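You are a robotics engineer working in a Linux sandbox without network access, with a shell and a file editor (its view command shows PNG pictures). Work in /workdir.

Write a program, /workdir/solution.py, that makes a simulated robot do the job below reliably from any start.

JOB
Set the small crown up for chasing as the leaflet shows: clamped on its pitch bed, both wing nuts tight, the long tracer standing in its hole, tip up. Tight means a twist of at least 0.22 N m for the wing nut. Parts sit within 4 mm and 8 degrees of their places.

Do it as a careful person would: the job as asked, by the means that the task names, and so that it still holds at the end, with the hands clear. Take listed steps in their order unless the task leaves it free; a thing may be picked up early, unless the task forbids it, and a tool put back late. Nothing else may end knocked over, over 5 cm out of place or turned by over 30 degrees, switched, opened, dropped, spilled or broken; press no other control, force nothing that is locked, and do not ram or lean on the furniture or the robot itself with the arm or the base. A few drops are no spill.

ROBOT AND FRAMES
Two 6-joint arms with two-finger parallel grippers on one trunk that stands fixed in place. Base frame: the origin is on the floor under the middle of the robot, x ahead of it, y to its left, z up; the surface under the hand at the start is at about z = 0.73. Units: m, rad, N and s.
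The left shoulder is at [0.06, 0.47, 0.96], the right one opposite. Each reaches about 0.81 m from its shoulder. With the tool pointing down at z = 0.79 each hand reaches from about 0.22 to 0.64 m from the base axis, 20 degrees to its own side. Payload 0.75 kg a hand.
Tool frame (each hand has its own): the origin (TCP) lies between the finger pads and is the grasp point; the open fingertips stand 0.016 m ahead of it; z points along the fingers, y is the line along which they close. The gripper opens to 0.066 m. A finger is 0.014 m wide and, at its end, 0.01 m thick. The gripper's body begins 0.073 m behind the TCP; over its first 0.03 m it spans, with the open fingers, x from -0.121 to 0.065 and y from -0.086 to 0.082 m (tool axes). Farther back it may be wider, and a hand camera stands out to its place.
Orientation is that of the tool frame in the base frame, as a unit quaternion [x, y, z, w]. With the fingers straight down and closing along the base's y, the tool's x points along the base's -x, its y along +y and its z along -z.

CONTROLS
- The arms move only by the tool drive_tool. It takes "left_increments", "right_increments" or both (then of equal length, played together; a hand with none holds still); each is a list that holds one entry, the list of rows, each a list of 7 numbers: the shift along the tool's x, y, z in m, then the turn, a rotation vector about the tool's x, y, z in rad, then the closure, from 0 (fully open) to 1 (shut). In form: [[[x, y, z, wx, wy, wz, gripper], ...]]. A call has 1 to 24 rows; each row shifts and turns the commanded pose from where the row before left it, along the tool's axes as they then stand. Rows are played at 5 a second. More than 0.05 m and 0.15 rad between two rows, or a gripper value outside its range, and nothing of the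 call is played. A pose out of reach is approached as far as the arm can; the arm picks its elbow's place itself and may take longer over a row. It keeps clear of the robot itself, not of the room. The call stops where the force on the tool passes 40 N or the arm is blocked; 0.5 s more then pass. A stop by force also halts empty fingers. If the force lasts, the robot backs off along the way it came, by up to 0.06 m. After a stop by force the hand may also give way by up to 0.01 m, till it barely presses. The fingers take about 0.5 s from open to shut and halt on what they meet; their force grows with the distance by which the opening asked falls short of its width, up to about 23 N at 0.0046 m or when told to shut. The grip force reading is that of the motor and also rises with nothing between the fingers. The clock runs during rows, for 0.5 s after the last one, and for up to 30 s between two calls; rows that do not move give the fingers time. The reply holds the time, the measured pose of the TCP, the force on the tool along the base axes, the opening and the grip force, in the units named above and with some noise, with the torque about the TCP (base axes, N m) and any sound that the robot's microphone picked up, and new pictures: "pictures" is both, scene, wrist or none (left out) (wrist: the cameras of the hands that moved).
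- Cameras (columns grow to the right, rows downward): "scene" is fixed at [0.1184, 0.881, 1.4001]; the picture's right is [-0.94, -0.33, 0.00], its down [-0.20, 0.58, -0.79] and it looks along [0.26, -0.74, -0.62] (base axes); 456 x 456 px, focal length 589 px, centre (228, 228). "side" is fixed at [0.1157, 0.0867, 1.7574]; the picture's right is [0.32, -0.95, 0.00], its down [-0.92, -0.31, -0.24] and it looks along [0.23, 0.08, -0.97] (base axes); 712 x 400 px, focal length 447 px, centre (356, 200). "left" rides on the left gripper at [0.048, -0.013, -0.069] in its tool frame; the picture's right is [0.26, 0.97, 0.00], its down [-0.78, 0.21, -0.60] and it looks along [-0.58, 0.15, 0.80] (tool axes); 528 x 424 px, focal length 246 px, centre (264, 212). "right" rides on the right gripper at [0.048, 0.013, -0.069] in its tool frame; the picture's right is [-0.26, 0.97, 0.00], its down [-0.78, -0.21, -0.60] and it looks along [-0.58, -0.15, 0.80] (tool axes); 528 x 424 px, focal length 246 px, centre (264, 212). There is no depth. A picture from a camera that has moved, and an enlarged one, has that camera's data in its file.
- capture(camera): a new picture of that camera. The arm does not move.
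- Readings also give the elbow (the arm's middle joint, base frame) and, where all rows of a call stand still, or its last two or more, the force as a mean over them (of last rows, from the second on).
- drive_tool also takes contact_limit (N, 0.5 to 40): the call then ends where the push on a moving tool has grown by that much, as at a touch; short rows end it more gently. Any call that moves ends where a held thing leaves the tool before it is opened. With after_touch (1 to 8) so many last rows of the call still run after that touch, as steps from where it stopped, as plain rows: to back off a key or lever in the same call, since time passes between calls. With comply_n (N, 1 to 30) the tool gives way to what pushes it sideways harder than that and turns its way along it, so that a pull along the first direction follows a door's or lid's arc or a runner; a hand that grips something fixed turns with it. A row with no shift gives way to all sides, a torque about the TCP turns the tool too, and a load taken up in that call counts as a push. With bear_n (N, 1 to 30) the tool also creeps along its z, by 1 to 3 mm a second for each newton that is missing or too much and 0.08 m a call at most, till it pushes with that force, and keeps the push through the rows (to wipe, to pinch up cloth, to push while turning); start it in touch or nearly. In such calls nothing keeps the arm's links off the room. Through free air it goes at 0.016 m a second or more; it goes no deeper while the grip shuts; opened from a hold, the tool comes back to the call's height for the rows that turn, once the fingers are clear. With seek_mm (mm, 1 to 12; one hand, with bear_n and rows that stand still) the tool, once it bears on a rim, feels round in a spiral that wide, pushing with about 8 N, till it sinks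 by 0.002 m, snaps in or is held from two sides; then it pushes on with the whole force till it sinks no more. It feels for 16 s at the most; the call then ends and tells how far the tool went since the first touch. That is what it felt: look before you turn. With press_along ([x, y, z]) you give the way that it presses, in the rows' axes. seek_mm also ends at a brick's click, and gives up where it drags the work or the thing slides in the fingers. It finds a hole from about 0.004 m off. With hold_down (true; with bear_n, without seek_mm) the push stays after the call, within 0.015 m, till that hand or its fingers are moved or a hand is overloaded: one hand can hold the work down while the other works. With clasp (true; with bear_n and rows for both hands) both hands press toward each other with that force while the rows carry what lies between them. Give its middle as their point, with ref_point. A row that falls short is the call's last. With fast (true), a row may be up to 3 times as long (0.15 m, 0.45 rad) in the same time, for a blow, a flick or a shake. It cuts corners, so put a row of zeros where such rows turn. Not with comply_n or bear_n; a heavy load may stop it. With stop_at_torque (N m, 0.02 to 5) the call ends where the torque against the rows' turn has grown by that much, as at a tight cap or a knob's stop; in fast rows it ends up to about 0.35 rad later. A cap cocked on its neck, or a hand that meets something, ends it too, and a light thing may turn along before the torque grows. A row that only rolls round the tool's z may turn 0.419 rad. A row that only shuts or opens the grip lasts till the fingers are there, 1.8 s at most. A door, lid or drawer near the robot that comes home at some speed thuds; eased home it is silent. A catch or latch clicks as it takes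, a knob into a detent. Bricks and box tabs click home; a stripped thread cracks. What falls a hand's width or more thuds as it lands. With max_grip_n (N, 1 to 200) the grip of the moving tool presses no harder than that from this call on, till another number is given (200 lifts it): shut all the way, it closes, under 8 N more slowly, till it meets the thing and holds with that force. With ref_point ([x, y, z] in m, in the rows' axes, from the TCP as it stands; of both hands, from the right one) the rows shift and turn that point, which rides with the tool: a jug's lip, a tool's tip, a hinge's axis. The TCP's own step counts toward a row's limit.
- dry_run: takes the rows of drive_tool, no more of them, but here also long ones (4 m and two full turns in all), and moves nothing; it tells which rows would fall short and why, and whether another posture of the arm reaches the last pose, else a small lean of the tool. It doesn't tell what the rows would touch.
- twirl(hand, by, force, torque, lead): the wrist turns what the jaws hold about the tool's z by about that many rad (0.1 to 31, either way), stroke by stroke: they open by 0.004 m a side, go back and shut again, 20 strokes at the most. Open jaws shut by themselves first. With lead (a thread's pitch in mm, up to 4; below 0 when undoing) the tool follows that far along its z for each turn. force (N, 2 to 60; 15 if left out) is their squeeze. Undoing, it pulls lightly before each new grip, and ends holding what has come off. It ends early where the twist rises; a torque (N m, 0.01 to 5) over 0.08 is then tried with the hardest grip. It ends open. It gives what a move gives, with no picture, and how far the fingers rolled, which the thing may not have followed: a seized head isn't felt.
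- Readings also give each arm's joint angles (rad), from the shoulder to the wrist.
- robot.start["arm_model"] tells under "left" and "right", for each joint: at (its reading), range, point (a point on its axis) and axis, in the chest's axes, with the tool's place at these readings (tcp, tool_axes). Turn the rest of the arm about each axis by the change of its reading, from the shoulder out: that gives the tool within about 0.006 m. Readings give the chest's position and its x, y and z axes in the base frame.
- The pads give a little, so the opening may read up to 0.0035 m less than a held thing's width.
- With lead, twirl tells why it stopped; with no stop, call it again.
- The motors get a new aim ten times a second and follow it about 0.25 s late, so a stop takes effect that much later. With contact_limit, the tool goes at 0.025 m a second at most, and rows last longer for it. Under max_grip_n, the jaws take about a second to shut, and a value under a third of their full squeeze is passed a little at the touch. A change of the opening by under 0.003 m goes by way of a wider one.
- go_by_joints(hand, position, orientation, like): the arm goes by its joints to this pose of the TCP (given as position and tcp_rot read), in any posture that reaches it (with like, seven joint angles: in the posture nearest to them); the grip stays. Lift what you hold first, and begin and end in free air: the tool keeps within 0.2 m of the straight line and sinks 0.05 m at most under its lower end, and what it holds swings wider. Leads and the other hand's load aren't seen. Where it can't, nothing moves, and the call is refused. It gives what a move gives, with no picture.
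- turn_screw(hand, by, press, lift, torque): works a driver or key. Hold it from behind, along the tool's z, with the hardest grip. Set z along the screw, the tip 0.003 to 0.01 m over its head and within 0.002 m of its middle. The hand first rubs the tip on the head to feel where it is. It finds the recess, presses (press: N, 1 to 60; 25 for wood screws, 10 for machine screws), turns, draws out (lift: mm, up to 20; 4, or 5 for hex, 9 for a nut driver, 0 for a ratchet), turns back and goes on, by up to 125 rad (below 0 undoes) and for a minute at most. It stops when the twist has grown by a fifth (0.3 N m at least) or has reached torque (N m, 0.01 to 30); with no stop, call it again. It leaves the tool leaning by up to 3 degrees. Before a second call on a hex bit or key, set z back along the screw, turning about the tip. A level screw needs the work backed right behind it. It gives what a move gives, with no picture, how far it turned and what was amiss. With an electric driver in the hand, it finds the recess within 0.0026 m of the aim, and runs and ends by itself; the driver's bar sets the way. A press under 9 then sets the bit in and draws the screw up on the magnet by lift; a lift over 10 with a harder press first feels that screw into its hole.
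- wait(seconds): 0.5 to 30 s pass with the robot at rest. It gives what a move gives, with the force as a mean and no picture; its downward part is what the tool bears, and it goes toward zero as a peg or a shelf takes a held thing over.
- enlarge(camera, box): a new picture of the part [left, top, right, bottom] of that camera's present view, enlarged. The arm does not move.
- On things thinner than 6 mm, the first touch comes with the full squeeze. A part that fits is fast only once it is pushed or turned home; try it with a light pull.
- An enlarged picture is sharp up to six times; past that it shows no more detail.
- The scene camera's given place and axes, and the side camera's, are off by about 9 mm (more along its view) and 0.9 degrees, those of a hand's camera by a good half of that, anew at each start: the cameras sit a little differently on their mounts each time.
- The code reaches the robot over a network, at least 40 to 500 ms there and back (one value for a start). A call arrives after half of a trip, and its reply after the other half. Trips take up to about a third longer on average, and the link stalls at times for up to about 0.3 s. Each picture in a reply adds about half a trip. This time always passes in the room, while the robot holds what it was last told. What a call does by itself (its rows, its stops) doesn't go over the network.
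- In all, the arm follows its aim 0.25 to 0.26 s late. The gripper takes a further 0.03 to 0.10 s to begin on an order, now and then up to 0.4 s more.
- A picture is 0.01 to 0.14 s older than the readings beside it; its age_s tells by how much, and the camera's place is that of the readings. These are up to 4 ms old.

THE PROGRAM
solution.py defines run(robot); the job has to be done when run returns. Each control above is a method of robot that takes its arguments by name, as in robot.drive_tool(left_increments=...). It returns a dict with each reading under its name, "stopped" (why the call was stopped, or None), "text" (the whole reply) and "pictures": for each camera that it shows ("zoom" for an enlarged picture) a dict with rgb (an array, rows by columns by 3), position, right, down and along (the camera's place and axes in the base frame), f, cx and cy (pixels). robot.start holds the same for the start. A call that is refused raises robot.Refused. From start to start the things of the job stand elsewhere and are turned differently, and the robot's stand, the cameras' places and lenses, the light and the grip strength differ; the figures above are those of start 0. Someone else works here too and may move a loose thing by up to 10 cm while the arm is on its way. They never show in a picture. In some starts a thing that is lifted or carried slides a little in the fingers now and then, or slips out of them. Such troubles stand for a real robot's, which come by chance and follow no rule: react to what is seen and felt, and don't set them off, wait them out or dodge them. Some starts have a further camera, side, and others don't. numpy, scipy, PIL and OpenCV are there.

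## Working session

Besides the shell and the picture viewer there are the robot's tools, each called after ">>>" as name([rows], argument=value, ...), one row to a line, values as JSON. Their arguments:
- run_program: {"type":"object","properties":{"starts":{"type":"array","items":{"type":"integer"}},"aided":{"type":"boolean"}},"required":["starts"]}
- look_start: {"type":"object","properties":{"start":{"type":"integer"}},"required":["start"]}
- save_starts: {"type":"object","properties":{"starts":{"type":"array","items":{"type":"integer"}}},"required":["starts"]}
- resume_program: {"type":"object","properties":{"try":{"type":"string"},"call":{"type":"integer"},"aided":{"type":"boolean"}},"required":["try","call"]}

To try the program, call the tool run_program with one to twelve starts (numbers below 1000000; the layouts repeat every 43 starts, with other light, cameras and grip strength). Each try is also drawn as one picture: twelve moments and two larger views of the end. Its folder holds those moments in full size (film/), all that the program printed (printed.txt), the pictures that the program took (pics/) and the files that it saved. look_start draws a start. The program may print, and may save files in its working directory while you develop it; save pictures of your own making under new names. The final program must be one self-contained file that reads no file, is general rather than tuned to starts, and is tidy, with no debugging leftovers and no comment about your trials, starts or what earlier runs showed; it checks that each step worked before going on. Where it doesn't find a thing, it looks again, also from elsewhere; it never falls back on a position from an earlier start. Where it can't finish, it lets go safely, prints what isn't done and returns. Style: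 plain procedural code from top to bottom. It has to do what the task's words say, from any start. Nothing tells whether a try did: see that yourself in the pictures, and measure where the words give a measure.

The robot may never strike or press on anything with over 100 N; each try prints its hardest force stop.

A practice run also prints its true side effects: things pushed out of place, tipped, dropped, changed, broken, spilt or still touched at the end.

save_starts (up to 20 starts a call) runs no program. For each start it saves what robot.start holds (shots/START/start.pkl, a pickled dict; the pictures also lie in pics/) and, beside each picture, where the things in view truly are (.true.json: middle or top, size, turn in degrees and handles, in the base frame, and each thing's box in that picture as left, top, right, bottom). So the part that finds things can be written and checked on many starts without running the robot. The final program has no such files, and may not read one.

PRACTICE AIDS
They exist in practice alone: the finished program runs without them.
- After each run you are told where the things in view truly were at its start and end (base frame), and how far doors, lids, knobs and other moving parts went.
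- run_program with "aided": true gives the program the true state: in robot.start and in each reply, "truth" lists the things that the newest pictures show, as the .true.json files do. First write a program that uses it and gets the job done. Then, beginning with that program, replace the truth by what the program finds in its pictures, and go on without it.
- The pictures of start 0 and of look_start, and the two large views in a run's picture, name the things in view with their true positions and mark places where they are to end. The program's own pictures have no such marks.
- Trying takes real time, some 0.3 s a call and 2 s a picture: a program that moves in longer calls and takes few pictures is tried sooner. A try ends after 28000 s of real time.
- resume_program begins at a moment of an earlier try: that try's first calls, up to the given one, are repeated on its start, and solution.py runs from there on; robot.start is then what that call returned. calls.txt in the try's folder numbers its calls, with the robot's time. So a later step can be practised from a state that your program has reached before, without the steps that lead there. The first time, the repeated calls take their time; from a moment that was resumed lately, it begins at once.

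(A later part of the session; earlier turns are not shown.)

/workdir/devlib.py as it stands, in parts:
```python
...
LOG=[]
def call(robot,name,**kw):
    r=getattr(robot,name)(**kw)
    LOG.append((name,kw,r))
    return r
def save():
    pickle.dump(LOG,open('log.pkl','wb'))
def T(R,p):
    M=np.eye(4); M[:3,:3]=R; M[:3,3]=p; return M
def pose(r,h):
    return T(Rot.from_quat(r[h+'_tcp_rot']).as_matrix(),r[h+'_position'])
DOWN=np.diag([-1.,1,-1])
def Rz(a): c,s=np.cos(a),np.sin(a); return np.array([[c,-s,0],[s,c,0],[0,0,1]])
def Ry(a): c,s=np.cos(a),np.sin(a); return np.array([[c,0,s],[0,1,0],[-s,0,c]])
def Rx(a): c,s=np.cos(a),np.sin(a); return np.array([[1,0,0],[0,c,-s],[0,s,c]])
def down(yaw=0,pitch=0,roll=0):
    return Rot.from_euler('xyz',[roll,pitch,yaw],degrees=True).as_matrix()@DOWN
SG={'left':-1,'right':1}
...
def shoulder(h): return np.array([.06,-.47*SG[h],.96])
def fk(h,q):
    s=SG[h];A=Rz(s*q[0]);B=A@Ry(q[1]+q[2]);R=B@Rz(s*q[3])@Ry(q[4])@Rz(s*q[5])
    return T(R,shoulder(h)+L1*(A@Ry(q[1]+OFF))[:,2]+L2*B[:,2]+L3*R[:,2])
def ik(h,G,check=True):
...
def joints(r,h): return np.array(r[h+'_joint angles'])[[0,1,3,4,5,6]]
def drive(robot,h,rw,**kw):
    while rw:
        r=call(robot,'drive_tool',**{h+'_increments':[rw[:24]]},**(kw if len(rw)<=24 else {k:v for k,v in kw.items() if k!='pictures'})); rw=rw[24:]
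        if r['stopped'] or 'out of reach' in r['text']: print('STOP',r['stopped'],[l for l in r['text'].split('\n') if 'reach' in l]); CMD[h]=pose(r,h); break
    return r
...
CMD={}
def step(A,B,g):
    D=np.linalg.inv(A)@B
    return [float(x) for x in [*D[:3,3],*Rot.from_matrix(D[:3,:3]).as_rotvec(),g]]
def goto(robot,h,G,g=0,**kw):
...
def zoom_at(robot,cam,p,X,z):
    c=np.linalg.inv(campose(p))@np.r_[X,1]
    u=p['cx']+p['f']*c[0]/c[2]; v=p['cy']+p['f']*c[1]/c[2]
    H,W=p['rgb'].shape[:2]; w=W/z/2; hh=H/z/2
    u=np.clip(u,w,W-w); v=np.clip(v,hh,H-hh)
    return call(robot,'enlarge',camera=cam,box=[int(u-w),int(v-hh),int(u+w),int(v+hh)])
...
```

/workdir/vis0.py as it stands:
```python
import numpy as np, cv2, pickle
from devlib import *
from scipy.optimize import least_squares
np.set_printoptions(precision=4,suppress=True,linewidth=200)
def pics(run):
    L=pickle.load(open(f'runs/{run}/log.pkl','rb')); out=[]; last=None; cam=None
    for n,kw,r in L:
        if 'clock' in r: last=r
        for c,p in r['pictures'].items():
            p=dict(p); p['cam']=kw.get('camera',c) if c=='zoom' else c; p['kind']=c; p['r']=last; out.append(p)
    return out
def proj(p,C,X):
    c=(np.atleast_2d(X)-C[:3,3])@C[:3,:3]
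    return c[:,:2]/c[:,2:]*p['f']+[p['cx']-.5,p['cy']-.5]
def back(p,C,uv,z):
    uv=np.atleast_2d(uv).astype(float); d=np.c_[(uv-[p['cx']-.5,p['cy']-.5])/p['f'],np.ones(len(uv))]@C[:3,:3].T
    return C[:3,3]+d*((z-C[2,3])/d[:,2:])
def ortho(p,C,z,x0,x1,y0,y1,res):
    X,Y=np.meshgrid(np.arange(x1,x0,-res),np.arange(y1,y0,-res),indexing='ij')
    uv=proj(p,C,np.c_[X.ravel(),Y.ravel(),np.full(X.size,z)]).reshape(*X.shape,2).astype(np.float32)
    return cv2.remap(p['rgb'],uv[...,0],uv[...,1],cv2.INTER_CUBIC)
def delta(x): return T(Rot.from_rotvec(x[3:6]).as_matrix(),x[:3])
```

```bash
cd /workdir; cat an8.py | head -40; python3 - <<'E'
from vis0 import *
for run in ('007_start3','008_start3'):
    P=pics(run)
    for i,p in enumerate(P):
        if p['kind']==p['cam'] and p['cam'] in('left','right'):
            print(run,i,p['cam'],np.round(joints(p['r'],p['cam']),2),p['r'][p['cam']+'_finger_gap'])
cs=pickle.load(open('cs.pkl','rb')); print(type(cs),len(cs))
E
```

```text
from fit0 import *
P=pics('008_start3')
Hs=[np.linalg.inv(pose(p['r'],'left'))@campose(p) for p in P if p['kind']=='left']
H=T(Rot.from_matrix([h[:3,:3] for h in Hs]).mean().as_matrix(),np.mean([h[:3,3] for h in Hs],0)); print(H)
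Hs=[np.linalg.inv(pose(p['r'],'right'))@campose(p) for p in P[:22] if p['kind']=='right']
print(T(Rot.from_matrix([h[:3,:3] for h in Hs]).mean().as_matrix(),np.mean([h[:3,3] for h in Hs],0)))
def tri(obs):
    A=[];b=[]
    for i,uv,dy in obs:
        p=P[i]; d=H[:3,:3]@np.r_[(np.array(uv)-[p['cx'],p['cy']])/p['f'],1]; d/=np.linalg.norm(d)
        Q=np.eye(3)-np.outer(d,d); A.append(Q); b.append(Q@(H[:3,3]-[0,dy,0]))
    x,res,*_=np.linalg.lstsq(np.vstack(A),np.concatenate(b)); return x*1000,np.sqrt(res)*1000
a,b=.03305,.013
print('near in L',tri([(35,(107.6,115.3),-a),(47,(192.9,110),-b)]))
print('near in R',tri([(35,(446.5,197.1),a),(47,(391.2,158.8),b)]))
print('near out L',tri([(35,(101.2,113.5),-a),(47,(182.9,107.1),-b)]))
print('far in L',tri([(35,(105.3,168.8),-a),(47,(180,177.6),-b)]))
print('far in R',tri([(35,(425.3,237.1),a),(47,(365.3,221.8),b)]))
print('apex L',tri([(35,(64.1,192.9),-a),(47,(154.1,226.5),-b)]))
print('apex R',tri([(35,(469.4,279.4),a),(47,(410,283.5),b)]))
print('knee in L',tri([(34,(105/1.7,347/1.7),-a),(46,(330/1.7,388/1.7),-b)]))
print('knee in R',tri([(34,(835/1.7,487/1.7),a),(46,(700/1.7,462/1.7),b)]))
007_start3 1 right [0.88 0.18 1.35 0.   1.63 0.88] 0.0659
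007_start3 2 left [1.04 0.2  1.27 0.   1.7  1.04] 0.0661
007_start3 4 left [0.91 0.65 0.87 0.   1.63 0.92] 0.0661
007_start3 5 left [ 0.91  0.25  1.61 -0.06  1.04  0.25] 0.0661
007_start3 6 left [ 0.82  0.63  0.91  0.    1.61 -0.74] 0.0661
007_start3 7 left [ 0.92  0.88  0.44 -0.17  1.87 -1.39] 0.0661
007_start3 8 left [ 1.02  0.5   1.19 -0.31  1.29 -2.05] 0.0661
007_start3 9 left [ 0.72 -0.02  2.09  0.3   0.61 -0.54] 0.0661
007_start3 10 left [ 0.88  0.22  1.45 -0.01  1.31  0.1 ] 0.0661
007_start3 11 left [ 0.96  0.24  1.59 -0.07  0.96  1.78] 0.0661
007_start3 12 left [0.83 0.26 1.56 0.13 0.96 2.37] 0.0661
007_start3 13 left [0.91 0.65 0.87 0.01 1.63 0.92] 0.0661
007_start3 14 left [0.43 0.84 0.75 0.12 1.79 0.44] 0.0661
007_start3 16 left [ 0.55  0.65  1.1  -0.13  1.51 -0.91] 0.0661
007_start3 18 left [ 0.21  0.4   1.63  0.39  1.07 -1.45] 0.0661
007_start3 20 left [ 0.53  0.41  1.44 -0.1   1.15 -2.48] 0.0661
007_start3 22 left [0.36 0.42 1.46 0.27 1.15 1.91] 0.0661
007_start3 24 left [0.41 0.33 1.64 0.12 1.42 0.39] 0.0661
007_start3 26 left [ 0.92 -0.33  2.43 -0.47  0.82  1.21] 0.0661
007_start3 28 left [ 0.61  0.17  1.84 -0.14  1.24 -0.91] 0.0661
007_start3 30 left [0.39 0.07 1.99 0.2  1.03 1.85] 0.0661
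007_start3 32 right [ 1.01  0.32  1.58 -0.08  0.82  0.19] 0.0659
007_start3 33 right [ 0.78  0.54  1.18  0.26  1.19 -0.85] 0.0659
007_start3 34 right [ 0.91  0.15  1.95  0.18  0.46 -0.29] 0.0659
007_start3 35 right [0.91 0.4  1.4  0.17 0.98 0.64] 0.0659
007_start3 36 right [0.67 0.71 1.01 0.11 1.56 0.65] 0.0659
007_start3 38 right [ 0.47  0.35  1.7   0.38  0.99 -1.29] 0.0659
007_start3 40 right [ 0.78  0.66  1.04 -0.12  1.56 -0.78] 0.0659
007_start3 42 right [0.46 0.75 1.06 0.01 1.33 0.45] 0.0659
007_start3 44 right [ 0.56  0.97  0.68 -0.21  1.64 -1.  ] 0.0659
007_start3 46 right [ 0.18  0.65  1.34  0.48  1.14 -1.58] 0.0659
007_start3 48 right [ 0.59  0.53  1.67  0.01  1.24 -0.01] 0.0659
007_start3 50 right [ 0.6   0.28  2.05  0.    0.82 -1.56] 0.0659
007_start3 52 right [ 0.16  0.44  1.92  0.61  1.16 -2.36] 0.0659
007_start3 54 right [ 0.6   0.02  2.07  1.08  0.8  -1.67] 0.0659
007_start3 55 left [0.92 0.31 1.48 0.01 1.36 0.91] 0.0661
007_start3 56 right [ 0.6   0.02  2.07  1.08  0.8  -1.67] 0.0659
007_start3 57 left [ 0.92  0.31  1.48  0.    1.35 -0.65] 0.0661
007_start3 58 right [ 0.6   0.02  2.07  1.08  0.8  -1.67] 0.0659
007_start3 59 left [ 0.92  0.32  1.48  0.    1.35 -0.66] 0.0002
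007_start3 60 right [ 0.6   0.02  2.07  1.08  0.8  -1.67] 0.0659
007_start3 61 left [ 0.92  0.32  1.48  0.    1.35 -2.22] 0.0661
008_start3 1 right [0.88 0.18 1.35 0.   1.63 0.88] 0.0659
008_start3 2 left [1.04 0.2  1.27 0.   1.7  1.04] 0.0661
008_start3 4 right [ 0.74  0.4   1.87  1.31  0.49 -1.74] 0.0659
008_start3 9 right [ 0.88  0.82  0.85  0.    1.46 -0.52] 0.0659
008_start3 12 right [ 0.1   0.43  2.08  1.27  0.96 -2.35] 0.0659
008_start3 16 right [-0.01  0.62  1.67  1.06  1.02 -2.08] 0.0659
008_start3 20 right [-0.09  0.69  1.59  0.66  1.56 -2.52] 0.0659
008_start3 22 left [0.45 0.2  1.71 0.09 1.38 0.43] 0.0661
008_start3 24 left [-0.24 -0.26  2.81  1.37  0.73 -2.26] 0.0661
008_start3 26 left [-0.02  0.38  1.77  0.72  1.08 -1.89] 0.0661
008_start3 28 left [ 0.4   0.31  1.91  0.92  0.84 -1.77] 0.0661
008_start3 32 right [ 0.74  0.16  1.95  1.37  0.71 -1.81] 0.0659
008_start3 34 left [0.94 0.35 1.37 0.   1.43 0.94] 0.0661
008_start3 36 right [ 0.74  0.17  1.95  1.37  0.71 -1.81] 0.0659
008_start3 38 left [ 0.94  0.36  1.35  0.    1.43 -0.62] 0.0661
008_start3 40 right [ 0.74  0.17  1.95  1.37  0.71 -1.81] 0.0659
008_start3 42 left [ 0.94  0.36  1.35  0.    1.44 -0.63] 0.0
008_start3 44 right [ 0.74  0.17  1.95  1.38  0.71 -1.81] 0.0659
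008_start3 46 left [ 0.94  0.36  1.35  0.    1.44 -0.63] 0.026
008_start3 48 right [ 0.74  0.17  1.95  1.38  0.71 -1.81] 0.0659
008_start3 50 left [ 0.94  0.36  1.35  0.    1.44 -2.2 ] 0.0662
<class 'list'> 16
```

```bash
cd /workdir; cat > exp1.py <<'E'
def qread(r,h): return ik(h,pose(r,h),False)
def jmove(robot,h,q,g=0,n=3,**kw):
    A=CMD[h];qa=ik(h,A,False)
    P=[A]+[fk(h,qa+(q-qa)*t) for t in np.arange(1,n+1)/n]
    CMD[h]=P[-1]
    return drive(robot,h,[step(a,b,g) for a,b in zip(P,P[1:])]+[[0,0,0,0,0,0,g]]*2,**kw)
def run(robot):
    r=robot.start; LOG.append(('start',{},r))
    c=[np.array(t['centre']) for t in r['truth'] if t['name']=='chasing clamp'][0]; c[2]=.78
    rng=np.random.default_rng(int(c[1]*1000+1000))
    D=[]
    for h in ('left','right'):
        o='left' if h=='right' else 'right'
        goto(robot,o,T(down(0),[0.30,-.45*SG[o],1.02]))
        V=[]
        while len(V)<14:
            az=np.degrees(np.arctan2(*(c-shoulder(h))[1::-1]))
            y=az+rng.uniform(-150,150); R=Rz(np.radians(az))@Ry(np.radians(rng.uniform(-35,10)))@Rx(np.radians(rng.uniform(-20,20)))@Rz(np.radians(y-az))@DOWN
            a=np.radians(35-20); dist=rng.uniform(.22,.32)
            G=T(R,c+rng.uniform(-.03,.03,3)*[1,1,0]-R@(np.array([.048,0,-.069])+dist*np.array([-np.sin(a),0,np.cos(a)])))
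            q=ik(h,G)
            if q is None or G[2,3]<.91 or q[2]<.45 or G[0,3]>c[0]+.07 or abs(q[5])>2.8 or q[4]<.4: continue
            V.append((q[5],G))
        V.sort(key=lambda v:v[0])
        for k,(_,G) in enumerate(V):
            r=goto(robot,h,G,pictures='wrist'); q=ik(h,G)
            if k%2==0:
                jmove(robot,h,q-.04)
                r=jmove(robot,h,q+.02,n=5,pictures='wrist'); D.append((h,1,q+.02,qread(r,h)))
                r=call(robot,'wait',seconds=3); D.append((h,2,q+.02,qread(r,h)))
                r=jmove(robot,h,q-.04,n=5,pictures='wrist'); D.append((h,-1,q-.04,qread(r,h)))
        goto(robot,h,T(down(0),[c[0]-.05,c[1]-.1*SG[h],1.0]))
        for g in (0,.5,1):
            r=call(robot,'drive_tool',**{h+'_increments':[[[0,0,0,0,0,0,g]]*3]},pictures='wrist')
            zoom_at(robot,h,r['pictures'][h],pose(r,h)[:3,3]-[0,0,.005],[2,3,5][int(g*2)])
    pickle.dump(D,open('D.pkl','wb'))
    save()
E
cat devlib.py exp1.py > solution.py
```

```text
(no output)
```

>>> run_program(starts=[0,9,16,23], aided=true)

```text
start 0: the program ran to its end; ended at 214 s after 100 calls; force stops 0; side effects: none; picture: runs/009_start0/film.png
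truly, at the start (base frame, m): pitch bed middle [0.523, 0.241, 0.76], turned -58.0 degrees; small pitch-filled crown middle [0.327, 0.447, 0.78], turned 0.0 degrees; clamp bar middle [0.496, 0.005, 0.756], turned -126.0 degrees; long tracer middle [0.5, -0.083, 0.764], turned -90.0 degrees; wing nut middle [0.328, -0.031, 0.756], turned -20.0 degrees; wing nut middle [0.585, -0.097, 0.756], turned 4.0 degrees; chasing clamp middle [0.367, 0.202, 0.807], turned -90.0 degrees; grey work board middle [0.402, 0.202, 0.747], turned -90.0 degrees
truly, at the end (base frame, m): pitch bed middle [0.523, 0.241, 0.76], turned -58.0 degrees; small pitch-filled crown middle [0.327, 0.447, 0.78], turned 0.0 degrees; clamp bar middle [0.496, 0.005, 0.756], turned -126.0 degrees; long tracer middle [0.5, -0.083, 0.764], turned -90.0 degrees; wing nut middle [0.328, -0.031, 0.756], turned -20.0 degrees; wing nut middle [0.585, -0.097, 0.756], turned 4.0 degrees; chasing clamp middle [0.367, 0.202, 0.807], turned -90.0 degrees; grey work board middle [0.402, 0.202, 0.747], turned -90.0 degrees; blue name plate middle [0.367, 0.705, 0.766], turned -90.0 degrees; red name plate middle [0.415, 0.705, 0.766], turned -90.0 degrees; yellow name plate middle [0.463, 0.705, 0.766], turned -90.0 degrees; plate block middle [0.415, 0.705, 0.74], turned -90.0 degrees
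unreachable

start 9: the program ran to its end; ended at 250 s after 102 calls; force stops 0; side effects: none; picture: runs/009_start9/film.png
truly, at the start (base frame, m): pitch bed middle [0.526, 0.148, 0.76], turned 165.0 degrees; small pitch-filled crown middle [0.377, 0.197, 0.78], turned 0.0 degrees; clamp bar middle [0.572, -0.18, 0.752], turned 153.0 degrees; long tracer middle [0.55, -0.333, 0.764], turned -90.0 degrees; wing nut middle [0.32, -0.254, 0.756], turned -23.0 degrees; wing nut middle [0.301, -0.364, 0.756], turned 7.0 degrees; chasing clamp middle [0.417, -0.048, 0.807], turned -90.0 degrees; grey work board middle [0.452, -0.048, 0.747], turned -90.0 degrees
truly, at the end (base frame, m): pitch bed middle [0.526, 0.148, 0.76], turned 165.0 degrees; small pitch-filled crown middle [0.377, 0.197, 0.78], turned 0.0 degrees; clamp bar middle [0.572, -0.18, 0.752], turned 153.0 degrees; long tracer middle [0.55, -0.333, 0.764], turned -90.0 degrees; wing nut middle [0.32, -0.254, 0.756], turned -23.0 degrees; wing nut middle [0.301, -0.364, 0.756], turned 7.0 degrees; chasing clamp middle [0.417, -0.048, 0.807], turned -90.0 degrees; blue name plate middle [0.417, 0.455, 0.766], turned -90.0 degrees; grey work board middle [0.452, -0.048, 0.747], turned -90.0 degrees; red name plate middle [0.465, 0.455, 0.766], turned -90.0 degrees; plate block middle [0.465, 0.455, 0.74], turned -90.0 degrees; yellow name plate middle [0.513, 0.455, 0.766], turned -90.0 degrees; blue checked cloth middle [0.503, 0.631, 0.747]; divider middle [0.665, 0.428, 0.768], turned -90.0 degrees; divider middle [0.665, 0.472, 0.768], turned -90.0 degrees

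start 16: the program ran to its end; ended at 226 s after 100 calls; force stops 0; side effects: none; picture: runs/009_start16/film.png
truly, at the start (base frame, m): pitch bed middle [0.632, 0.382, 0.76], turned 123.0 degrees; small pitch-filled crown middle [0.427, 0.347, 0.78], turned 0.0 degrees; clamp bar middle [0.487, -0.088, 0.761], turned -90.0 degrees; long tracer middle [0.6, -0.183, 0.764], turned -90.0 degrees; wing nut middle [0.484, -0.198, 0.756], turned -110.0 degrees; wing nut middle [0.556, -0.253, 0.756], turned -90.0 degrees; chasing clamp middle [0.467, 0.102, 0.807], turned -90.0 degrees; grey work board middle [0.502, 0.102, 0.747], turned -90.0 degrees
truly, at the end (base frame, m): pitch bed middle [0.632, 0.382, 0.76], turned 123.0 degrees; small pitch-filled crown middle [0.427, 0.347, 0.78], turned 0.0 degrees; clamp bar middle [0.487, -0.088, 0.761], turned -90.0 degrees; long tracer middle [0.6, -0.183, 0.764], turned -90.0 degrees; wing nut middle [0.484, -0.198, 0.756], turned -110.0 degrees; wing nut middle [0.556, -0.253, 0.756], turned -90.0 degrees; chasing clamp middle [0.467, 0.102, 0.807], turned -90.0 degrees; grey work board middle [0.502, 0.102, 0.747], turned -90.0 degrees; blue name plate middle [0.467, 0.605, 0.766], turned -90.0 degrees; red name plate middle [0.515, 0.605, 0.766], turned -90.0 degrees; plate block middle [0.515, 0.605, 0.74], turned -90.0 degrees; yellow name plate middle [0.563, 0.605, 0.766], turned -90.0 degrees
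unreachable

start 23: the program ran to its end; ended at 230 s after 101 calls; force stops 0; side effects: none; picture: runs/009_start23/film.png
truly, at the start (base frame, m): pitch bed middle [0.447, 0.125, 0.76], turned -38.0 degrees; small pitch-filled crown middle [0.327, 0.147, 0.78], turned 0.0 degrees; clamp bar middle [0.362, -0.449, 0.752], turned -97.0 degrees; long tracer middle [0.5, -0.383, 0.764], turned -90.0 degrees; wing nut middle [0.382, -0.245, 0.756], turned 176.0 degrees; wing nut middle [0.582, -0.383, 0.756], turned -101.0 degrees; chasing clamp middle [0.367, -0.098, 0.807], turned -90.0 degrees; grey work board middle [0.402, -0.098, 0.747], turned -90.0 degrees; blue name plate middle [0.367, 0.405, 0.766], turned -90.0 degrees; red name plate middle [0.415, 0.405, 0.766], turned -90.0 degrees; leaflet middle [0.717, -0.139, 0.863], turned -89.0 degrees
truly, at the end (base frame, m): pitch bed middle [0.447, 0.125, 0.76], turned -38.0 degrees; small pitch-filled crown middle [0.327, 0.147, 0.78], turned 0.0 degrees; clamp bar middle [0.362, -0.449, 0.752], turned -97.0 degrees; long tracer middle [0.5, -0.383, 0.764], turned -90.0 degrees; wing nut middle [0.382, -0.245, 0.756], turned 176.0 degrees; wing nut middle [0.582, -0.383, 0.756], turned -101.0 degrees; chasing clamp middle [0.367, -0.098, 0.807], turned -90.0 degrees; blue name plate middle [0.367, 0.405, 0.766], turned -90.0 degrees; red name plate middle [0.415, 0.405, 0.766], turned -90.0 degrees; grey work board middle [0.402, -0.098, 0.747], turned -90.0 degrees; yellow name plate middle [0.463, 0.405, 0.766], turned -90.0 degrees; plate block middle [0.415, 0.405, 0.74], turned -90.0 degrees; blue checked cloth middle [0.454, 0.581, 0.747]; divider middle [0.615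, 0.422, 0.768], turned -90.0 degrees; divider middle [0.615, 0.378, 0.768], turned -90.0 degrees; slotted block middle [0.615, 0.4, 0.74], turned -90.0 degrees
```

```bash
ls /workdir/runs
```

```text
004_start0
005_start3
006_start3
007_start3
008_start3
009_start0
009_start16
009_start23
009_start9
```

```bash
cd /workdir; export OMP_NUM_THREADS=1; python3 - <<'E'
from vis0 import *
np.set_printoptions(precision=1)
for s in (0,9,16,23):
    D=pickle.load(open(f'runs/009_start{s}/D.pkl','rb'))
    for i in range(0,len(D),3):
        h,_,qc,q=D[i]; up=(qc-q)*1e3; up2=(D[i+1][2]-D[i+1][3])*1e3; dn=(D[i+2][2]-D[i+2][3])*1e3
        print(s,h[0],np.round(q,2).tolist(),'mid',(up+dn)/2,'half',(up-dn)/2,'creep',up-up2)
E
```

```text
0 l [0.66, -0.21, 2.43, 0.04, 0.46, -2.11] mid [-2.   0.4 -0.5  7.9 -2.7 -7.8] half [ 5.7  8.4  5.  -0.4  6.3  5.8] creep [ 2.2  0.5  0.7 -4.5  3.4  5.4]
0 l [0.94, 0.35, 1.58, -0.19, 1.41, -0.99] mid [-0.9 -8.2 -1.5  4.7 -3.4 -4.1] half [6.4 8.8 9.  1.1 1.6 6.6] creep [ 1.3  1.   0.4 -1.8  0.8  1.9]
0 l [0.42, 0.12, 1.76, 0.3, 1.45, 0.09] mid [ 0.2 -3.5 -1.3  0.2 -1.4 -1.1] half [6.5 8.3 9.8 2.  0.7 4.9] creep [ 1.1  0.8  0.4 -1.2  0.9  1.4]
0 l [0.55, -0.14, 2.09, 0.34, 0.98, 1.13] mid [-1.6 -1.7  2.   6.9 -7.  -7.3] half [5.3 8.  7.4 0.8 2.9 5.8] creep [-0.1 -0.1  3.   0.6  0.1 -0.7]
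0 l [0.99, -0.13, 2.15, -0.24, 0.97, 2.02] mid [-1.4 -3.  -2.3  2.7 -3.4 -6.4] half [3.9 6.7 6.9 4.5 4.8 2.8] creep [ 0.7  0.7  0.5 -0.3  0.9  0.9]
0 l [0.56, 0.23, 1.54, 0.25, 1.41, 2.33] mid [ 0.2 -5.4 -0.5 -0.6 -2.4 -0.4] half [ 0.3 12.7  4.9  4.7  3.9 -1.6] creep [ 0.4  0.4  1.5 -0.2  0.1  0.2]
0 l [0.8, -0.24, 2.18, -0.11, 0.86, 2.63] mid [ 1.8 -3.6  3.   5.3 -5.  -1.6] half [5.7 7.3 7.6 1.1 2.7 4.4] creep [ 1.5  0.4  1.2 -0.3  0.4  1.7]
0 r [1.01, 0.73, 0.89, 0.18, 1.06, -2.35] mid [  1.4 -10.1   1.6  -2.4  -5.1   1.5] half [ 2.4 14.4  7.9  1.9  2.2  2.1] creep [ 0.3  1.9 -0.6  0.   1.9  0.5]
0 r [1.08, 0.92, 0.66, 0.09, 1.11, -1.46] mid [  1.8 -13.2  -0.8  -0.2  -1.5  -1.4] half [ 2.5  8.6 18.2  3.9 -3.   4.1] creep [-0.   2.   0.9  1.5  1.7 -1. ]
0 r [1.28, 0.56, 1.18, -0.27, 1.0, -0.49] mid [-3.3 -7.4 -0.7 10.5 -2.7 -2.6] half [ 3.8 15.3  4.1  3.   4.1  6.9] creep [0.4 1.4 0.4 1.4 2.3 1.4]
0 r [1.3, 0.46, 1.41, -0.43, 0.83, 0.07] mid [-0.8 -7.4  1.6  7.7 -4.7 -0.4] half [ 5.6 13.4  8.3  0.6  1.5  6.7] creep [ 1.  -0.1  3.7 -3.7 -1.5  3.9]
0 r [1.27, 0.71, 0.85, -0.09, 1.27, 0.76] mid [ -1.5 -12.8   7.5   4.6  -3.4   2.7] half [ 0.9 14.3  3.4  5.4  5.  -0.5] creep [ 1.1  3.1 -3.1 -2.5  3.5  1.3]
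0 r [1.02, 0.77, 0.94, 0.37, 1.1, 0.8] mid [  2.4 -11.    7.8  -0.1  -6.1   1. ] half [ 2.6 14.4  4.8  3.6  2.9  6.5] creep [ 0.3  2.7 -1.9  0.3  1.8  0.5]
0 r [1.07, 0.81, 0.68, 0.16, 1.25, 1.82] mid [  0.9 -11.6   5.6   3.4  -2.9   2.7] half [ 2.1 17.7 -1.2  2.9  7.7  4.5] creep [ 0.2  1.6 -0.3  1.5  2.8  0.1]
9 l [0.76, 0.8, 0.62, 0.24, 1.55, -2.72] mid [  1.8 -18.7  21.9  -4.  -13.   -4.8] half [ 1.7 16.2 -7.   1.   5.2  5.2] creep [ 0.4  1.6 -0.2  1.1  0.2  0.3]
9 l [1.23, 0.48, 1.32, -0.46, 1.13, -1.97] mid [-3.5 -3.8 -0.2  4.6 -4.  -4. ] half [ 6.2 12.2  8.6  0.5  0.7  7.7] creep [ 0.   0.9  2.   0.8 -0.1  0.4]
9 l [0.96, 0.39, 1.63, -0.01, 0.64, -1.6] mid [-2.1 -1.2 -1.2 -3.  -4.5 -1.2] half [ 4.4 14.3  4.9 -2.4  4.7  7.4] creep [-0.2  0.9  1.1  2.2  0.5 -1.6]
9 l [1.07, 0.54, 1.12, -0.08, 1.28, 0.06] mid [ -1.6  -8.5   9.2  -0.6 -12.2   0.2] half [ 4.1 16.6  4.7  3.5  0.8  6.3] creep [ 0.3 -0.6  5.1  1.2 -3.  -2.4]
9 l [0.87, 0.73, 1.01, 0.27, 1.15, 0.59] mid [ 0.4 -7.3 -4.  -4.9 -3.   1.1] half [ 2.4 17.   0.6  1.4  0.8  4.9] creep [ 0.   0.8  1.9  0.3 -2.6 -0.8]
9 l [0.83, 0.43, 1.6, 0.6, 0.75, 0.82] mid [ 0.5 -3.1 -3.  -3.9 -2.3  2.7] half [ 1.8 13.4  5.3  4.3  4.4  3. ] creep [ 0.  -0.3  4.4  4.1 -1.8 -4. ]
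9 l [1.32, 0.43, 1.46, -0.53, 0.96, 2.04] mid [-0.3 -6.8 -6.2  8.5  1.6 -8.7] half [ 4.3 10.7 11.2  2.1  4.7  6.2] creep [ 0.6  1.3 -0.2  1.1  5.  -0.9]
9 r [0.98, 0.35, 1.64, -0.11, 0.88, -2.32] mid [-0.4 -4.8  0.2  0.  -2.3  1.7] half [ 5.   9.  12.5  0.1 -1.2  5. ] creep [ 0.6  2.3 -1.4  0.8  4.8 -0. ]
9 r [0.67, 0.85, 0.75, 0.32, 1.59, -1.75] mid [  4.2 -15.8  16.   -5.6 -11.2   3. ] half [ 4.1 16.8 -2.   4.1  3.7  5.7] creep [ 1.4 -1.2  5.5 -1.  -2.8  0.2]
9 r [0.9, 0.15, 2.02, -0.31, 0.47, -0.76] mid [  2.8  -0.3  -1.3 -11.9  -7.   13. ] half [ 1.4  9.9  7.4 10.3  1.  -4.8] creep [ 0.5  0.9  2.2 -1.3 -2.6  0.8]
9 r [0.91, 0.57, 1.08, -0.0, 1.44, -0.55] mid [ 1.4 -6.6 -4.   0.9 -1.6  1.5] half [ 3.5 13.   5.9  3.2  1.9  2.6] creep [-0.7  0.7  0.8  2.4  0.1 -1. ]
9 r [0.74, 0.81, 0.79, 0.24, 1.63, -0.25] mid [ -0.9 -17.1  13.1  -0.3  -9.3  -5.5] half [ 3.7 13.4  3.1  2.6  5.3  7.5] creep [-0.   0.3  3.3  2.6 -2.2  1.1]
9 r [1.1, 0.94, 0.46, -0.21, 1.85, 0.96] mid [  0.3 -30.3  42.5   4.2 -21.2   9.6] half [ 1.3  7.2  5.7  4.4 -5.8  2.2] creep [ 0.5  0.   1.6  0.1 -1.5  0.8]
9 r [0.76, 0.27, 1.6, 0.24, 1.04, 1.5] mid [ 2.5 -2.9 -7.4 -4.   0.3  4.4] half [ 3.7  6.4 12.   4.6 -0.   5.2] creep [ 0.8 -0.1  2.5 -1.3 -0.9  2.8]
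16 l [0.73, 0.06, 1.92, 0.01, 0.67, -2.05] mid [ 2.4 -5.   1.9 -9.2 -3.   6.2] half [ 3.8 12.5  3.3 -0.1  7.5  3.7] creep [ 1.   0.5  2.1 -2.6 -1.1  2.7]
16 l [0.44, 0.71, 0.99, 0.36, 1.5, -1.73] mid [  1.4 -14.6   4.7  -7.6  -4.   -0.6] half [ 2.3 18.4  0.4  5.6  3.7  7.4] creep [-0.2  0.1  2.9  1.8 -2.   1.4]
16 l [0.42, 0.49, 1.19, 0.39, 1.48, -1.47] mid [  1.6 -12.3   6.3  -7.   -5.7   1.8] half [ 1.2 15.3  6.8  4.6  4.4  4.9] creep [-0.7  1.4  1.7  2.4  1.1 -1.3]
16 l [0.95, 0.39, 1.58, -0.28, 0.95, -1.01] mid [-0.4 -4.4 -0.9  0.8 -1.7 -0.3] half [ 3.9  9.8 10.1 -1.3  1.4  9. ] creep [-0.2  1.4  0.1  2.4  2.4 -1.6]
16 l [0.89, 0.95, 0.43, -0.18, 1.93, 0.39] mid [  0.7 -38.7  59.3  -2.4 -30.9   8.1] half [ 0.6  1.6 18.4  5.5 -9.1  3.2] creep [-0.1  1.5 -1.1  1.   1.4 -0.3]
16 l [1.04, 0.21, 1.97, -0.68, 0.63, 1.11] mid [ 0.5 -4.   0.3  3.8 -0.7 -5.5] half [ 1.8 11.1  9.1  4.5  1.6  0.3] creep [0.3 0.7 2.5 6.5 2.5 0.3]
16 l [0.98, 0.37, 1.57, -0.38, 0.89, 2.38] mid [-2.5 -6.1  1.5  1.9 -6.3 -1.3] half [ 0.7  9.4 12.4  8.3  2.8  0. ] creep [ 0.3  1.5  0.3  0.4  2.2 -0. ]
16 r [1.09, 0.58, 1.31, -0.34, 0.76, -1.97] mid [-0.8 -6.2 -2.  -4.6 -7.   6.1] half [ 3.6 13.3  5.7  3.   3.5 -3.1] creep [-0.1  1.7 -0.6  1.8  1.9 -1.2]
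16 r [1.15, 0.6, 1.19, -0.45, 0.97, -1.76] mid [ 0.  -5.  -4.1 -2.7  2.5  4.8] half [ 3.1 12.4  9.   6.   2.6  1.1] creep [-0.9  0.3  2.4  3.6 -0.1 -1.9]
16 r [0.97, 0.84, 0.82, -0.02, 1.05, -1.39] mid [  1.  -21.1  22.6  -8.5 -15.9   6.3] half [ 2.7 15.7  4.5  5.   2.4  0.7] creep [ 0.3  1.7 -1.5  1.1  4.  -0.1]
16 r [0.83, 0.58, 1.24, 0.21, 0.9, -0.58] mid [-2.5 -9.5  1.9 -2.1 -4.1 -4.1] half [ 3.9 16.   5.2  1.3  3.6  4.3] creep [ 0.3  1.6 -0.7  0.4  3.   0.3]
16 r [1.1, 0.59, 1.06, -0.14, 1.2, 0.44] mid [ -1.  -11.3   6.1  -3.3  -7.6   2.2] half [ 4.4 14.4  7.4 -0.8  1.3  7.8] creep [-0.3  0.6  0.9  1.5 -0.1 -0.5]
16 r [0.74, 0.49, 1.27, 0.5, 1.01, 1.89] mid [ -0.7 -10.8   6.   -2.5  -9.9   1.3] half [ 5.7 14.1 11.8 -0.6 -0.1  6.1] creep [ 0.3  3.  -0.7 -0.2  3.6  2.5]
16 r [1.26, 0.63, 1.21, -0.48, 0.91, 2.44] mid [ 0.3 -9.2  1.2 -2.8 -9.5  3.9] half [ 4.2 16.6 -0.1  1.7  3.4  2.6] creep [ 1.1  1.3 -0.9 -1.9  2.6  1.5]
23 l [1.33, 0.65, 0.95, -0.4, 1.43, -1.52] mid [-2.6 -5.1  2.5  5.1 -7.8 -2.8] half [ 4.2 17.5 -4.1  2.8  8.1  3.6] creep [ 0.7  0.6  1.3 -0.3  0.6  1. ]
23 l [1.06, 0.54, 1.07, 0.01, 1.22, -1.12] mid [ -0.9   3.5 -15.7   3.3   6.2  -1.2] half [ 4.8 13.3  6.8  2.5  2.3  5.3] creep [ 0.9  0.4  2.6 -0.2 -0.7 -0. ]
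23 l [1.1, 0.88, 0.63, 0.07, 1.54, -0.07] mid [ -1.3  -5.9   1.9   3.  -10.2  -1.8] half [ 3.  13.8  1.6  5.9  1.5  1.1] creep [ 0.6  2.4  5.5 -0.  -7.9  0.1]
23 l [1.34, 0.32, 1.65, -0.53, 0.87, 0.1] mid [-3.2  3.2 -7.7  6.9 -1.5 -4.2] half [ 7.   9.9 10.4 -1.6  0.6  5.2] creep [ 0.8  1.   0.8 -0.7  1.5  1.2]
23 l [1.08, 0.29, 1.72, 0.12, 0.58, 1.21] mid [-0.2  2.7 -8.2  3.8  0.6 -0.6] half [ 5.5 10.5 10.2  2.5  4.1  4.9] creep [ 0.5  0.4  2.  -1.6 -0.7  1.5]
23 l [0.95, 0.77, 0.88, 0.26, 1.34, 1.77] mid [  0.8   1.1 -10.2   0.8   2.7  -1.1] half [ 3.2 14.2  4.1  6.2  5.   6.5] creep [ 0.6  0.7  2.1 -0.4 -0.9  0.2]
23 l [1.28, 0.96, 0.52, -0.27, 1.49, 2.41] mid [ -0.7 -11.8  13.9   3.   -9.9   3.3] half [ 3.8 19.  -9.6  3.9 10.   2.7] creep [ 1.   0.9  1.7  0.3 -0.3  1.4]
23 r [0.85, 0.42, 1.4, 0.08, 1.34, -2.48] mid [ -2.6 -10.4   3.7   9.9  -2.9  -4. ] half [ 7.1 13.5  6.2 -0.2  1.7  9.3] creep [ 0.4  0.3  2.4 -0.1  0.2  0.3]
23 r [1.07, 0.48, 1.23, -0.28, 1.52, -2.16] mid [ -1.2 -15.    7.6   8.6  -5.4  -3.9] half [ 4.3  9.8 10.3  2.8  0.7  5.9] creep [0.1 1.2 0.4 0.7 1.2 0.1]
23 r [0.97, 0.56, 1.23, -0.16, 1.53, -1.11] mid [ -1.2 -14.4  11.3   8.5  -8.4   3. ] half [ 5.3 13.5  5.6  2.1  1.1  4.4] creep [ 1.8  1.5  1.3 -1.8 -0.6  2.3]
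23 r [0.53, -0.07, 2.28, 0.73, 0.62, -0.39] mid [-3.7 -0.3  0.8  6.   1.6 -3.1] half [5.2 6.2 7.7 2.7 2.2 0.2] creep [-0.1  0.5  1.9  1.6  0.1 -1.8]
23 r [1.08, 0.45, 1.21, -0.16, 1.54, 1.16] mid [ -3.4 -12.9   5.1  10.1  -6.6  -2.8] half [ 5.9 12.9  8.3  0.8  0.6  6.6] creep [ 0.8  2.7  1.3 -0.8  2.4  0.9]
23 r [0.82, 0.22, 1.48, 0.12, 1.35, 1.77] mid [-1.9 -3.  -5.7  9.6  0.1 -2.5] half [ 3.7  8.5 12.1  3.2 -0.   2. ] creep [-0.1  2.4  3.2  1.  -1.1 -0.6]
23 r [1.17, 0.55, 1.11, -0.3, 1.61, 1.78] mid [ -4.7 -10.1   1.6  10.8  -6.2  -2.9] half [ 5.1 12.3  6.6  2.2  2.1  3. ] creep [ 0.4  0.3  2.6 -0.1 -0.8  1. ]
```

```bash
cd /workdir; export OMP_NUM_THREADS=1; python3 - <<'E'
from vis0 import *
np.set_printoptions(precision=1)
for s in (0,9,16,23):
    D=pickle.load(open(f'runs/009_start{s}/D.pkl','rb'))
    L=pickle.load(open(f'runs/009_start{s}/log.pkl','rb'))
    W=[i for i,l in enumerate(L) if l[0]=='wait']
    for k,i in enumerate(range(0,len(D),3)):
        h,_,qc,q=D[i]; w=W[k]
        a,b,c=[joints(L[j][2],h) for j in (w-1,w,w+1)]
        up=(qc-a)*1e3; up2=(qc-b)*1e3; dn=(D[i+2][2]-c)*1e3
        if s in (0,9): print(s,h[0],np.round(q,2).tolist(),'mid',(up+dn)/2,'half',(up-dn)/2,'creep',up-up2,'dp',(pose(L[w][2],h)[:3,3]-pose(L[w-1][2],h)[:3,3])*1e3,'fk',(fk(h,b)[:3,3]-pose(L[w][2],h)[:3,3])*1e3)
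print(L[W[0]][2]['text'])
E
```

```text
0 l [0.66, -0.21, 2.43, 0.04, 0.46, -2.11] mid [-3.4 -1.5  1.4 10.8 -2.7 -9.9] half [4.5 8.  5.5 2.  5.5 3. ] creep [0. 0. 2. 0. 1. 0.] dp [-0.9  0.3 -0.7] fk [ 0.4 -0.4 -0.1]
0 l [0.94, 0.35, 1.58, -0.19, 1.41, -0.99] mid [ -1.2 -10.3  -0.3   5.5  -3.1  -5. ] half [ 5.5  8.5 10.   1.   1.5  5.5] creep [0. 0. 0. 0. 0. 0.] dp [-0.3  0.1 -0.4] fk [ 0.4 -0.8 -0. ]
0 l [0.42, 0.12, 1.76, 0.3, 1.45, 0.09] mid [-0.8 -4.3 -0.3  0.3 -2.2 -0.7] half [ 6.5  8.  10.5  3.   0.5  5.5] creep [0. 2. 2. 0. 0. 0.] dp [-0.4  0.  -0.4] fk [ 0.1 -0.  -0.8]
0 l [0.55, -0.14, 2.09, 0.34, 0.98, 1.13] mid [-0.7 -3.1  2.2  4.4 -6.2 -4.5] half [5.5 7.5 7.  2.  1.5 5.5] creep [2. 0. 1. 0. 0. 2.] dp [-0.8  0.4 -0.9] fk [ 0.1 -0.6 -0.1]
0 l [0.99, -0.13, 2.15, -0.24, 0.97, 2.02] mid [-1.7 -4.5 -1.4  3.2 -3.1 -6.8] half [5.  6.5 7.5 2.5 4.  4.5] creep [0. 0. 0. 0. 0. 0.] dp [-0.3  0.2 -0.4] fk [ 0.5 -0.4  0.2]
0 l [0.56, 0.23, 1.54, 0.25, 1.41, 2.33] mid [ 0.7 -6.9 -0.5 -0.8 -0.5  1. ] half [-0.5 12.5  4.5  4.5  4.5 -1.5] creep [0. 0. 2. 2. 0. 0.] dp [-0.4  0.1 -0.6] fk [ 0.  -0.5 -0.7]
0 l [0.8, -0.24, 2.18, -0.11, 0.86, 2.63] mid [ 1.2 -5.1  4.6  4.4 -3.9 -0.3] half [5.5 7.5 7.5 2.  4.  4. ] creep [0. 0. 2. 2. 0. 0.] dp [-0.6  0.  -0.6] fk [ 0.4 -0.6  0.1]
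0 r [1.01, 0.73, 0.89, 0.18, 1.06, -2.35] mid [  1.1 -12.5   4.   -0.3  -4.6   1.1] half [ 2.  13.5 11.   3.  -0.5  1. ] creep [0. 2. 2. 0. 0. 0.] dp [-0.3 -0.1 -1.1] fk [ 0.5  0.3 -1.2]
0 r [1.08, 0.92, 0.66, 0.09, 1.11, -1.46] mid [  1.  -17.4   3.8   1.6  -2.8  -0.8] half [ 2.  10.  17.   4.  -2.5  4. ] creep [0. 2. 1. 0. 1. 0.] dp [-0.5 -0.4 -1.8] fk [-0.1  0.5 -0.7]
0 r [1.28, 0.56, 1.18, -0.27, 1.0, -0.49] mid [ -2.6 -10.1   1.9   8.7  -3.2  -1.2] half [ 2.5 15.5  4.5  3.   4.   6.5] creep [0. 0. 2. 0. 2. 0.] dp [-0.5 -0.4 -1.2] fk [-0.1  0.3 -0.1]
0 r [1.3, 0.46, 1.41, -0.43, 0.83, 0.07] mid [-0.7 -8.9  3.1  7.4 -6.1 -0.1] half [ 4.5 13.5  8.5  2.   1.   5.5] creep [0. 0. 2. 0. 0. 0.] dp [-0.3 -0.5 -1. ] fk [-0.1  0.3  0. ]
0 r [1.27, 0.71, 0.85, -0.09, 1.27, 0.76] mid [ -1.3 -16.4  13.7   4.9  -6.3   4. ] half [ 0.5 14.   4.   5.5  4.5 -0.5] creep [0. 0. 2. 0. 0. 2.] dp [-0.2  0.  -0.9] fk [0.3 0.3 0.1]
0 r [1.02, 0.77, 0.94, 0.37, 1.1, 0.8] mid [  1.8 -14.6  12.6  -0.7  -8.7   1.2] half [ 3.  14.5  4.5  2.   4.   7. ] creep [0. 0. 2. 0. 0. 0.] dp [-0.3  0.1 -1.1] fk [-0.1  0.3 -0. ]
0 r [1.07, 0.81, 0.68, 0.16, 1.25, 1.82] mid [  0.3 -12.7   6.6   2.6  -1.7   4.9] half [ 2.5 16.5  2.   3.   5.5  4. ] creep [0. 1. 3. 0. 0. 0.] dp [-0.6 -0.2 -1.1] fk [ 0.3  0.3 -0.7]
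9 l [0.76, 0.8, 0.62, 0.24, 1.55, -2.72] mid [  1.9 -17.9  18.   -3.9  -8.4  -1.2] half [ 1.5 16.  -6.5  1.5  4.5  5.5] creep [0. 2. 0. 0. 0. 0.] dp [-0.3 -0.3 -0.8] fk [ 0.6  0.1 -1. ]
9 l [1.23, 0.48, 1.32, -0.46, 1.13, -1.97] mid [-2.3 -6.2  2.1  3.7 -4.2 -3.2] half [ 6.  12.5  8.5  1.   1.5  8. ] creep [0. 0. 2. 0. 0. 1.] dp [-0.3  0.4 -1.2] fk [ 0.7 -0.3  0.1]
9 l [0.96, 0.39, 1.63, -0.01, 0.64, -1.6] mid [-2.3 -3.   0.7 -1.9 -4.1 -0.9] half [ 5.  15.   3.5 -1.5  4.5  6.5] creep [2. 2. 0. 0. 0. 0.] dp [-0.4  0.3 -0.9] fk [-0.1 -0.7 -0.6]
9 l [1.07, 0.54, 1.12, -0.08, 1.28, 0.06] mid [ -2.  -10.1   9.6  -0.5 -12.    0.6] half [ 4.  16.5  3.5  2.   1.5  7. ] creep [0. 1. 1. 0. 0. 0.] dp [-0.6  0.3 -1.3] fk [-0.  -0.4 -0.8]
9 l [0.87, 0.73, 1.01, 0.27, 1.15, 0.59] mid [-0.1 -9.3 -1.3 -4.5 -3.3  0.7] half [ 3.  16.5  1.   0.   1.   5.5] creep [ 0.  1.  0. -2.  0.  0.] dp [ 0.  0. -1.] fk [ 0.5 -0.2 -0.1]
9 l [0.83, 0.43, 1.6, 0.6, 0.75, 0.82] mid [ 0.6 -4.7 -0.8 -5.3 -3.2  4.6] half [ 2.  14.5  3.5  4.5  6.   3.5] creep [1. 2. 1. 1. 0. 0.] dp [-0.8  0.4 -1. ] fk [ 0.3 -0.7 -0.3]
9 l [1.32, 0.43, 1.46, -0.53, 0.96, 2.04] mid [ 0.9 -8.7 -4.7  6.2  2.8 -5.7] half [ 4.  10.  12.5  3.   2.   5.5] creep [2. 0. 2. 0. 0. 0.] dp [-0.4  0.8 -0.9] fk [-0.3 -0.9 -0.3]
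9 r [0.98, 0.35, 1.64, -0.11, 0.88, -2.32] mid [-0.5 -6.8  3.5 -0.4 -3.1  2.2] half [ 5.   9.  12.5  1.  -1.5  4. ] creep [0. 2. 2. 0. 0. 0.] dp [-0.6 -0.3 -0.9] fk [ 0.6  0.3 -0.6]
9 r [0.67, 0.85, 0.75, 0.32, 1.59, -1.75] mid [  3.1 -15.7  15.6  -3.7  -8.2   2.4] half [ 4.  18.  -3.   3.5  4.5  6.5] creep [0. 2. 2. 0. 0. 0.] dp [-0.8  0.1 -1. ] fk [ 0.5  0.2 -0.5]
9 r [0.9, 0.15, 2.02, -0.31, 0.47, -0.76] mid [  3.2  -2.4  -0.1 -10.   -5.   12.5] half [ 2.  11.   7.   9.   1.5 -4. ] creep [2. 2. 1. 0. 0. 0.] dp [-0.4 -0.1 -0.9] fk [ 0.1  0.6 -0.3]
9 r [0.91, 0.57, 1.08, -0.0, 1.44, -0.55] mid [ 1.2 -9.7 -1.   1.  -3.4  1.4] half [ 4.  13.5  4.5  2.   3.   3.5] creep [0. 0. 2. 0. 0. 0.] dp [-0.2 -0.1 -0.6] fk [-0.  -0.  -0.8]
9 r [0.74, 0.81, 0.79, 0.24, 1.63, -0.25] mid [  0.3 -19.   12.7  -1.4  -8.2  -3.8] half [ 4.  13.5  4.   3.   4.5  6.5] creep [2. 2. 2. 2. 0. 0.] dp [-0.5  0.2 -1. ] fk [-0.4  0.1 -1.4]
9 r [1.1, 0.94, 0.46, -0.21, 1.85, 0.96] mid [  0.6 -31.3  43.7   4.6 -20.4   9.9] half [ 2.   8.5  3.5  2.5 -4.   2. ] creep [2. 2. 0. 1. 0. 0.] dp [-0.2  0.2 -0.5] fk [-0.5  0.6 -0.9]
9 r [0.76, 0.27, 1.6, 0.24, 1.04, 1.5] mid [ 2.4 -4.  -6.1 -5.4 -0.4  7.1] half [ 3.5  6.5 11.5  5.5  1.5  3. ] creep [0. 0. 1. 0. 0. 0.] dp [-0.5 -0.3 -0.8] fk [0.4 0.5 0.3]
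clock: 15.1
left_position: [0.264, -0.0485, 0.9711]
left_tcp_rot: [0.971, 0.124, 0.2, 0.037]
left_force: [-0.2, 1.2, 1.6]
left_mean force: [0.33, 1.2, 1.85]
left_torque: [-0.02, -0.03, -0.1]
left_finger_gap: 0.066
left_gripper_force: 0.0
left_joint angles: [1.333, 0.651, 0.0, 0.948, -0.396, 1.431, -1.522]
left_elbow: [0.1138, 0.2448, 1.1626]
right_position: [0.301, -0.449, 1.0217]
right_tcp_rot: [0.0, 1.0, 0.003, -0.002]
right_force: [2.7, 1.1, 0.7]
right_mean force: [2.79, 0.57, 0.97]
right_torque: [0.05, 0.1, -0.03]
right_finger_gap: 0.0659
right_gripper_force: 0.1
right_joint angles: [0.082, -0.377, 0.0, 2.079, 0.005, 1.442, 0.08]
right_elbow: [0.0051, -0.4747, 1.2614]
chest position: [0.0001, -0.0, 0.96]
chest axes: [[1.0, 0.0, 0.0], [0.0, 1.0, 0.0], [0.0, 0.0, 1.0]]
```

```bash
cd /workdir; cat > exp2.py <<'E'
def jmove(robot,h,q,g=0,n=1,still=0,**kw):
    A=CMD[h];qa=ik(h,A,False)
    P=[A]+[fk(h,qa+(q-qa)*t) for t in np.arange(1,n+1)/n]
    CMD[h]=P[-1]
    return drive(robot,h,[step(a,b,g) for a,b in zip(P,P[1:])]+[[0,0,0,0,0,0,g]]*still,**kw)
def run(robot):
    r=robot.start; LOG.append(('start',{},r))
    D=[]
    h='right'
    for G in (T(down(30),[.42,-.05,.93]),T(down(30),[.36,-.2,.90])):
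        r=goto(robot,h,G); q=ik(h,G)
        for t in np.r_[np.arange(0,61,2),np.arange(58,-11,-2),np.arange(-8,31,2)]:
            r=jmove(robot,h,q+t*1e-3); D.append((q+t*1e-3,joints(r,h),pose(r,h),r['clock'],r[h+'_force']))
    pickle.dump(D,open('D.pkl','wb'))
E
cat devlib.py exp2.py > solution.py
```

```text
(no output)
```

>>> run_program(starts=[3,9], aided=true)

```text
start 3: the program ran to its end; ended at 209 s after 174 calls; force stops 0; side effects: none; picture: runs/010_start3/film.png
truly, at the start (base frame, m): pitch bed middle [0.498, 0.236, 0.76], turned 175.0 degrees; small pitch-filled crown middle [0.377, 0.297, 0.78], turned 0.0 degrees; clamp bar middle [0.437, -0.138, 0.761], turned -90.0 degrees; long tracer middle [0.55, -0.233, 0.764], turned -90.0 degrees; wing nut middle [0.356, -0.27, 0.756], turned 34.0 degrees; wing nut middle [0.621, -0.103, 0.756], turned -128.0 degrees; chasing clamp middle [0.417, 0.052, 0.807], turned -90.0 degrees; grey work board middle [0.452, 0.052, 0.747], turned -90.0 degrees
truly, at the end (base frame, m): pitch bed middle [0.498, 0.236, 0.76], turned 175.0 degrees; small pitch-filled crown middle [0.377, 0.297, 0.78], turned 0.0 degrees; clamp bar middle [0.437, -0.138, 0.761], turned -90.0 degrees; long tracer middle [0.55, -0.233, 0.764], turned -90.0 degrees; wing nut middle [0.356, -0.27, 0.756], turned 34.0 degrees; wing nut middle [0.621, -0.103, 0.756], turned -128.0 degrees; chasing clamp middle [0.417, 0.052, 0.807], turned -90.0 degrees; grey work board middle [0.452, 0.052, 0.747], turned -90.0 degrees

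start 9: the program ran to its end; ended at 184 s after 174 calls; force stops 0; side effects: none; picture: runs/010_start9/film.png
truly, at the start (base frame, m): pitch bed middle [0.526, 0.148, 0.76], turned 165.0 degrees; small pitch-filled crown middle [0.377, 0.197, 0.78], turned 0.0 degrees; clamp bar middle [0.572, -0.18, 0.752], turned 153.0 degrees; long tracer middle [0.55, -0.333, 0.764], turned -90.0 degrees; wing nut middle [0.32, -0.254, 0.756], turned -23.0 degrees; wing nut middle [0.301, -0.364, 0.756], turned 7.0 degrees; chasing clamp middle [0.417, -0.048, 0.807], turned -90.0 degrees; grey work board middle [0.452, -0.048, 0.747], turned -90.0 degrees
truly, at the end (base frame, m): pitch bed middle [0.526, 0.148, 0.76], turned 165.0 degrees; small pitch-filled crown middle [0.377, 0.197, 0.78], turned 0.0 degrees; clamp bar middle [0.572, -0.18, 0.752], turned 153.0 degrees; long tracer middle [0.55, -0.333, 0.764], turned -90.0 degrees; wing nut middle [0.32, -0.254, 0.756], turned -23.0 degrees; wing nut middle [0.301, -0.364, 0.756], turned 7.0 degrees; chasing clamp middle [0.417, -0.048, 0.807], turned -90.0 degrees; grey work board middle [0.452, -0.048, 0.747], turned -90.0 degrees
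```

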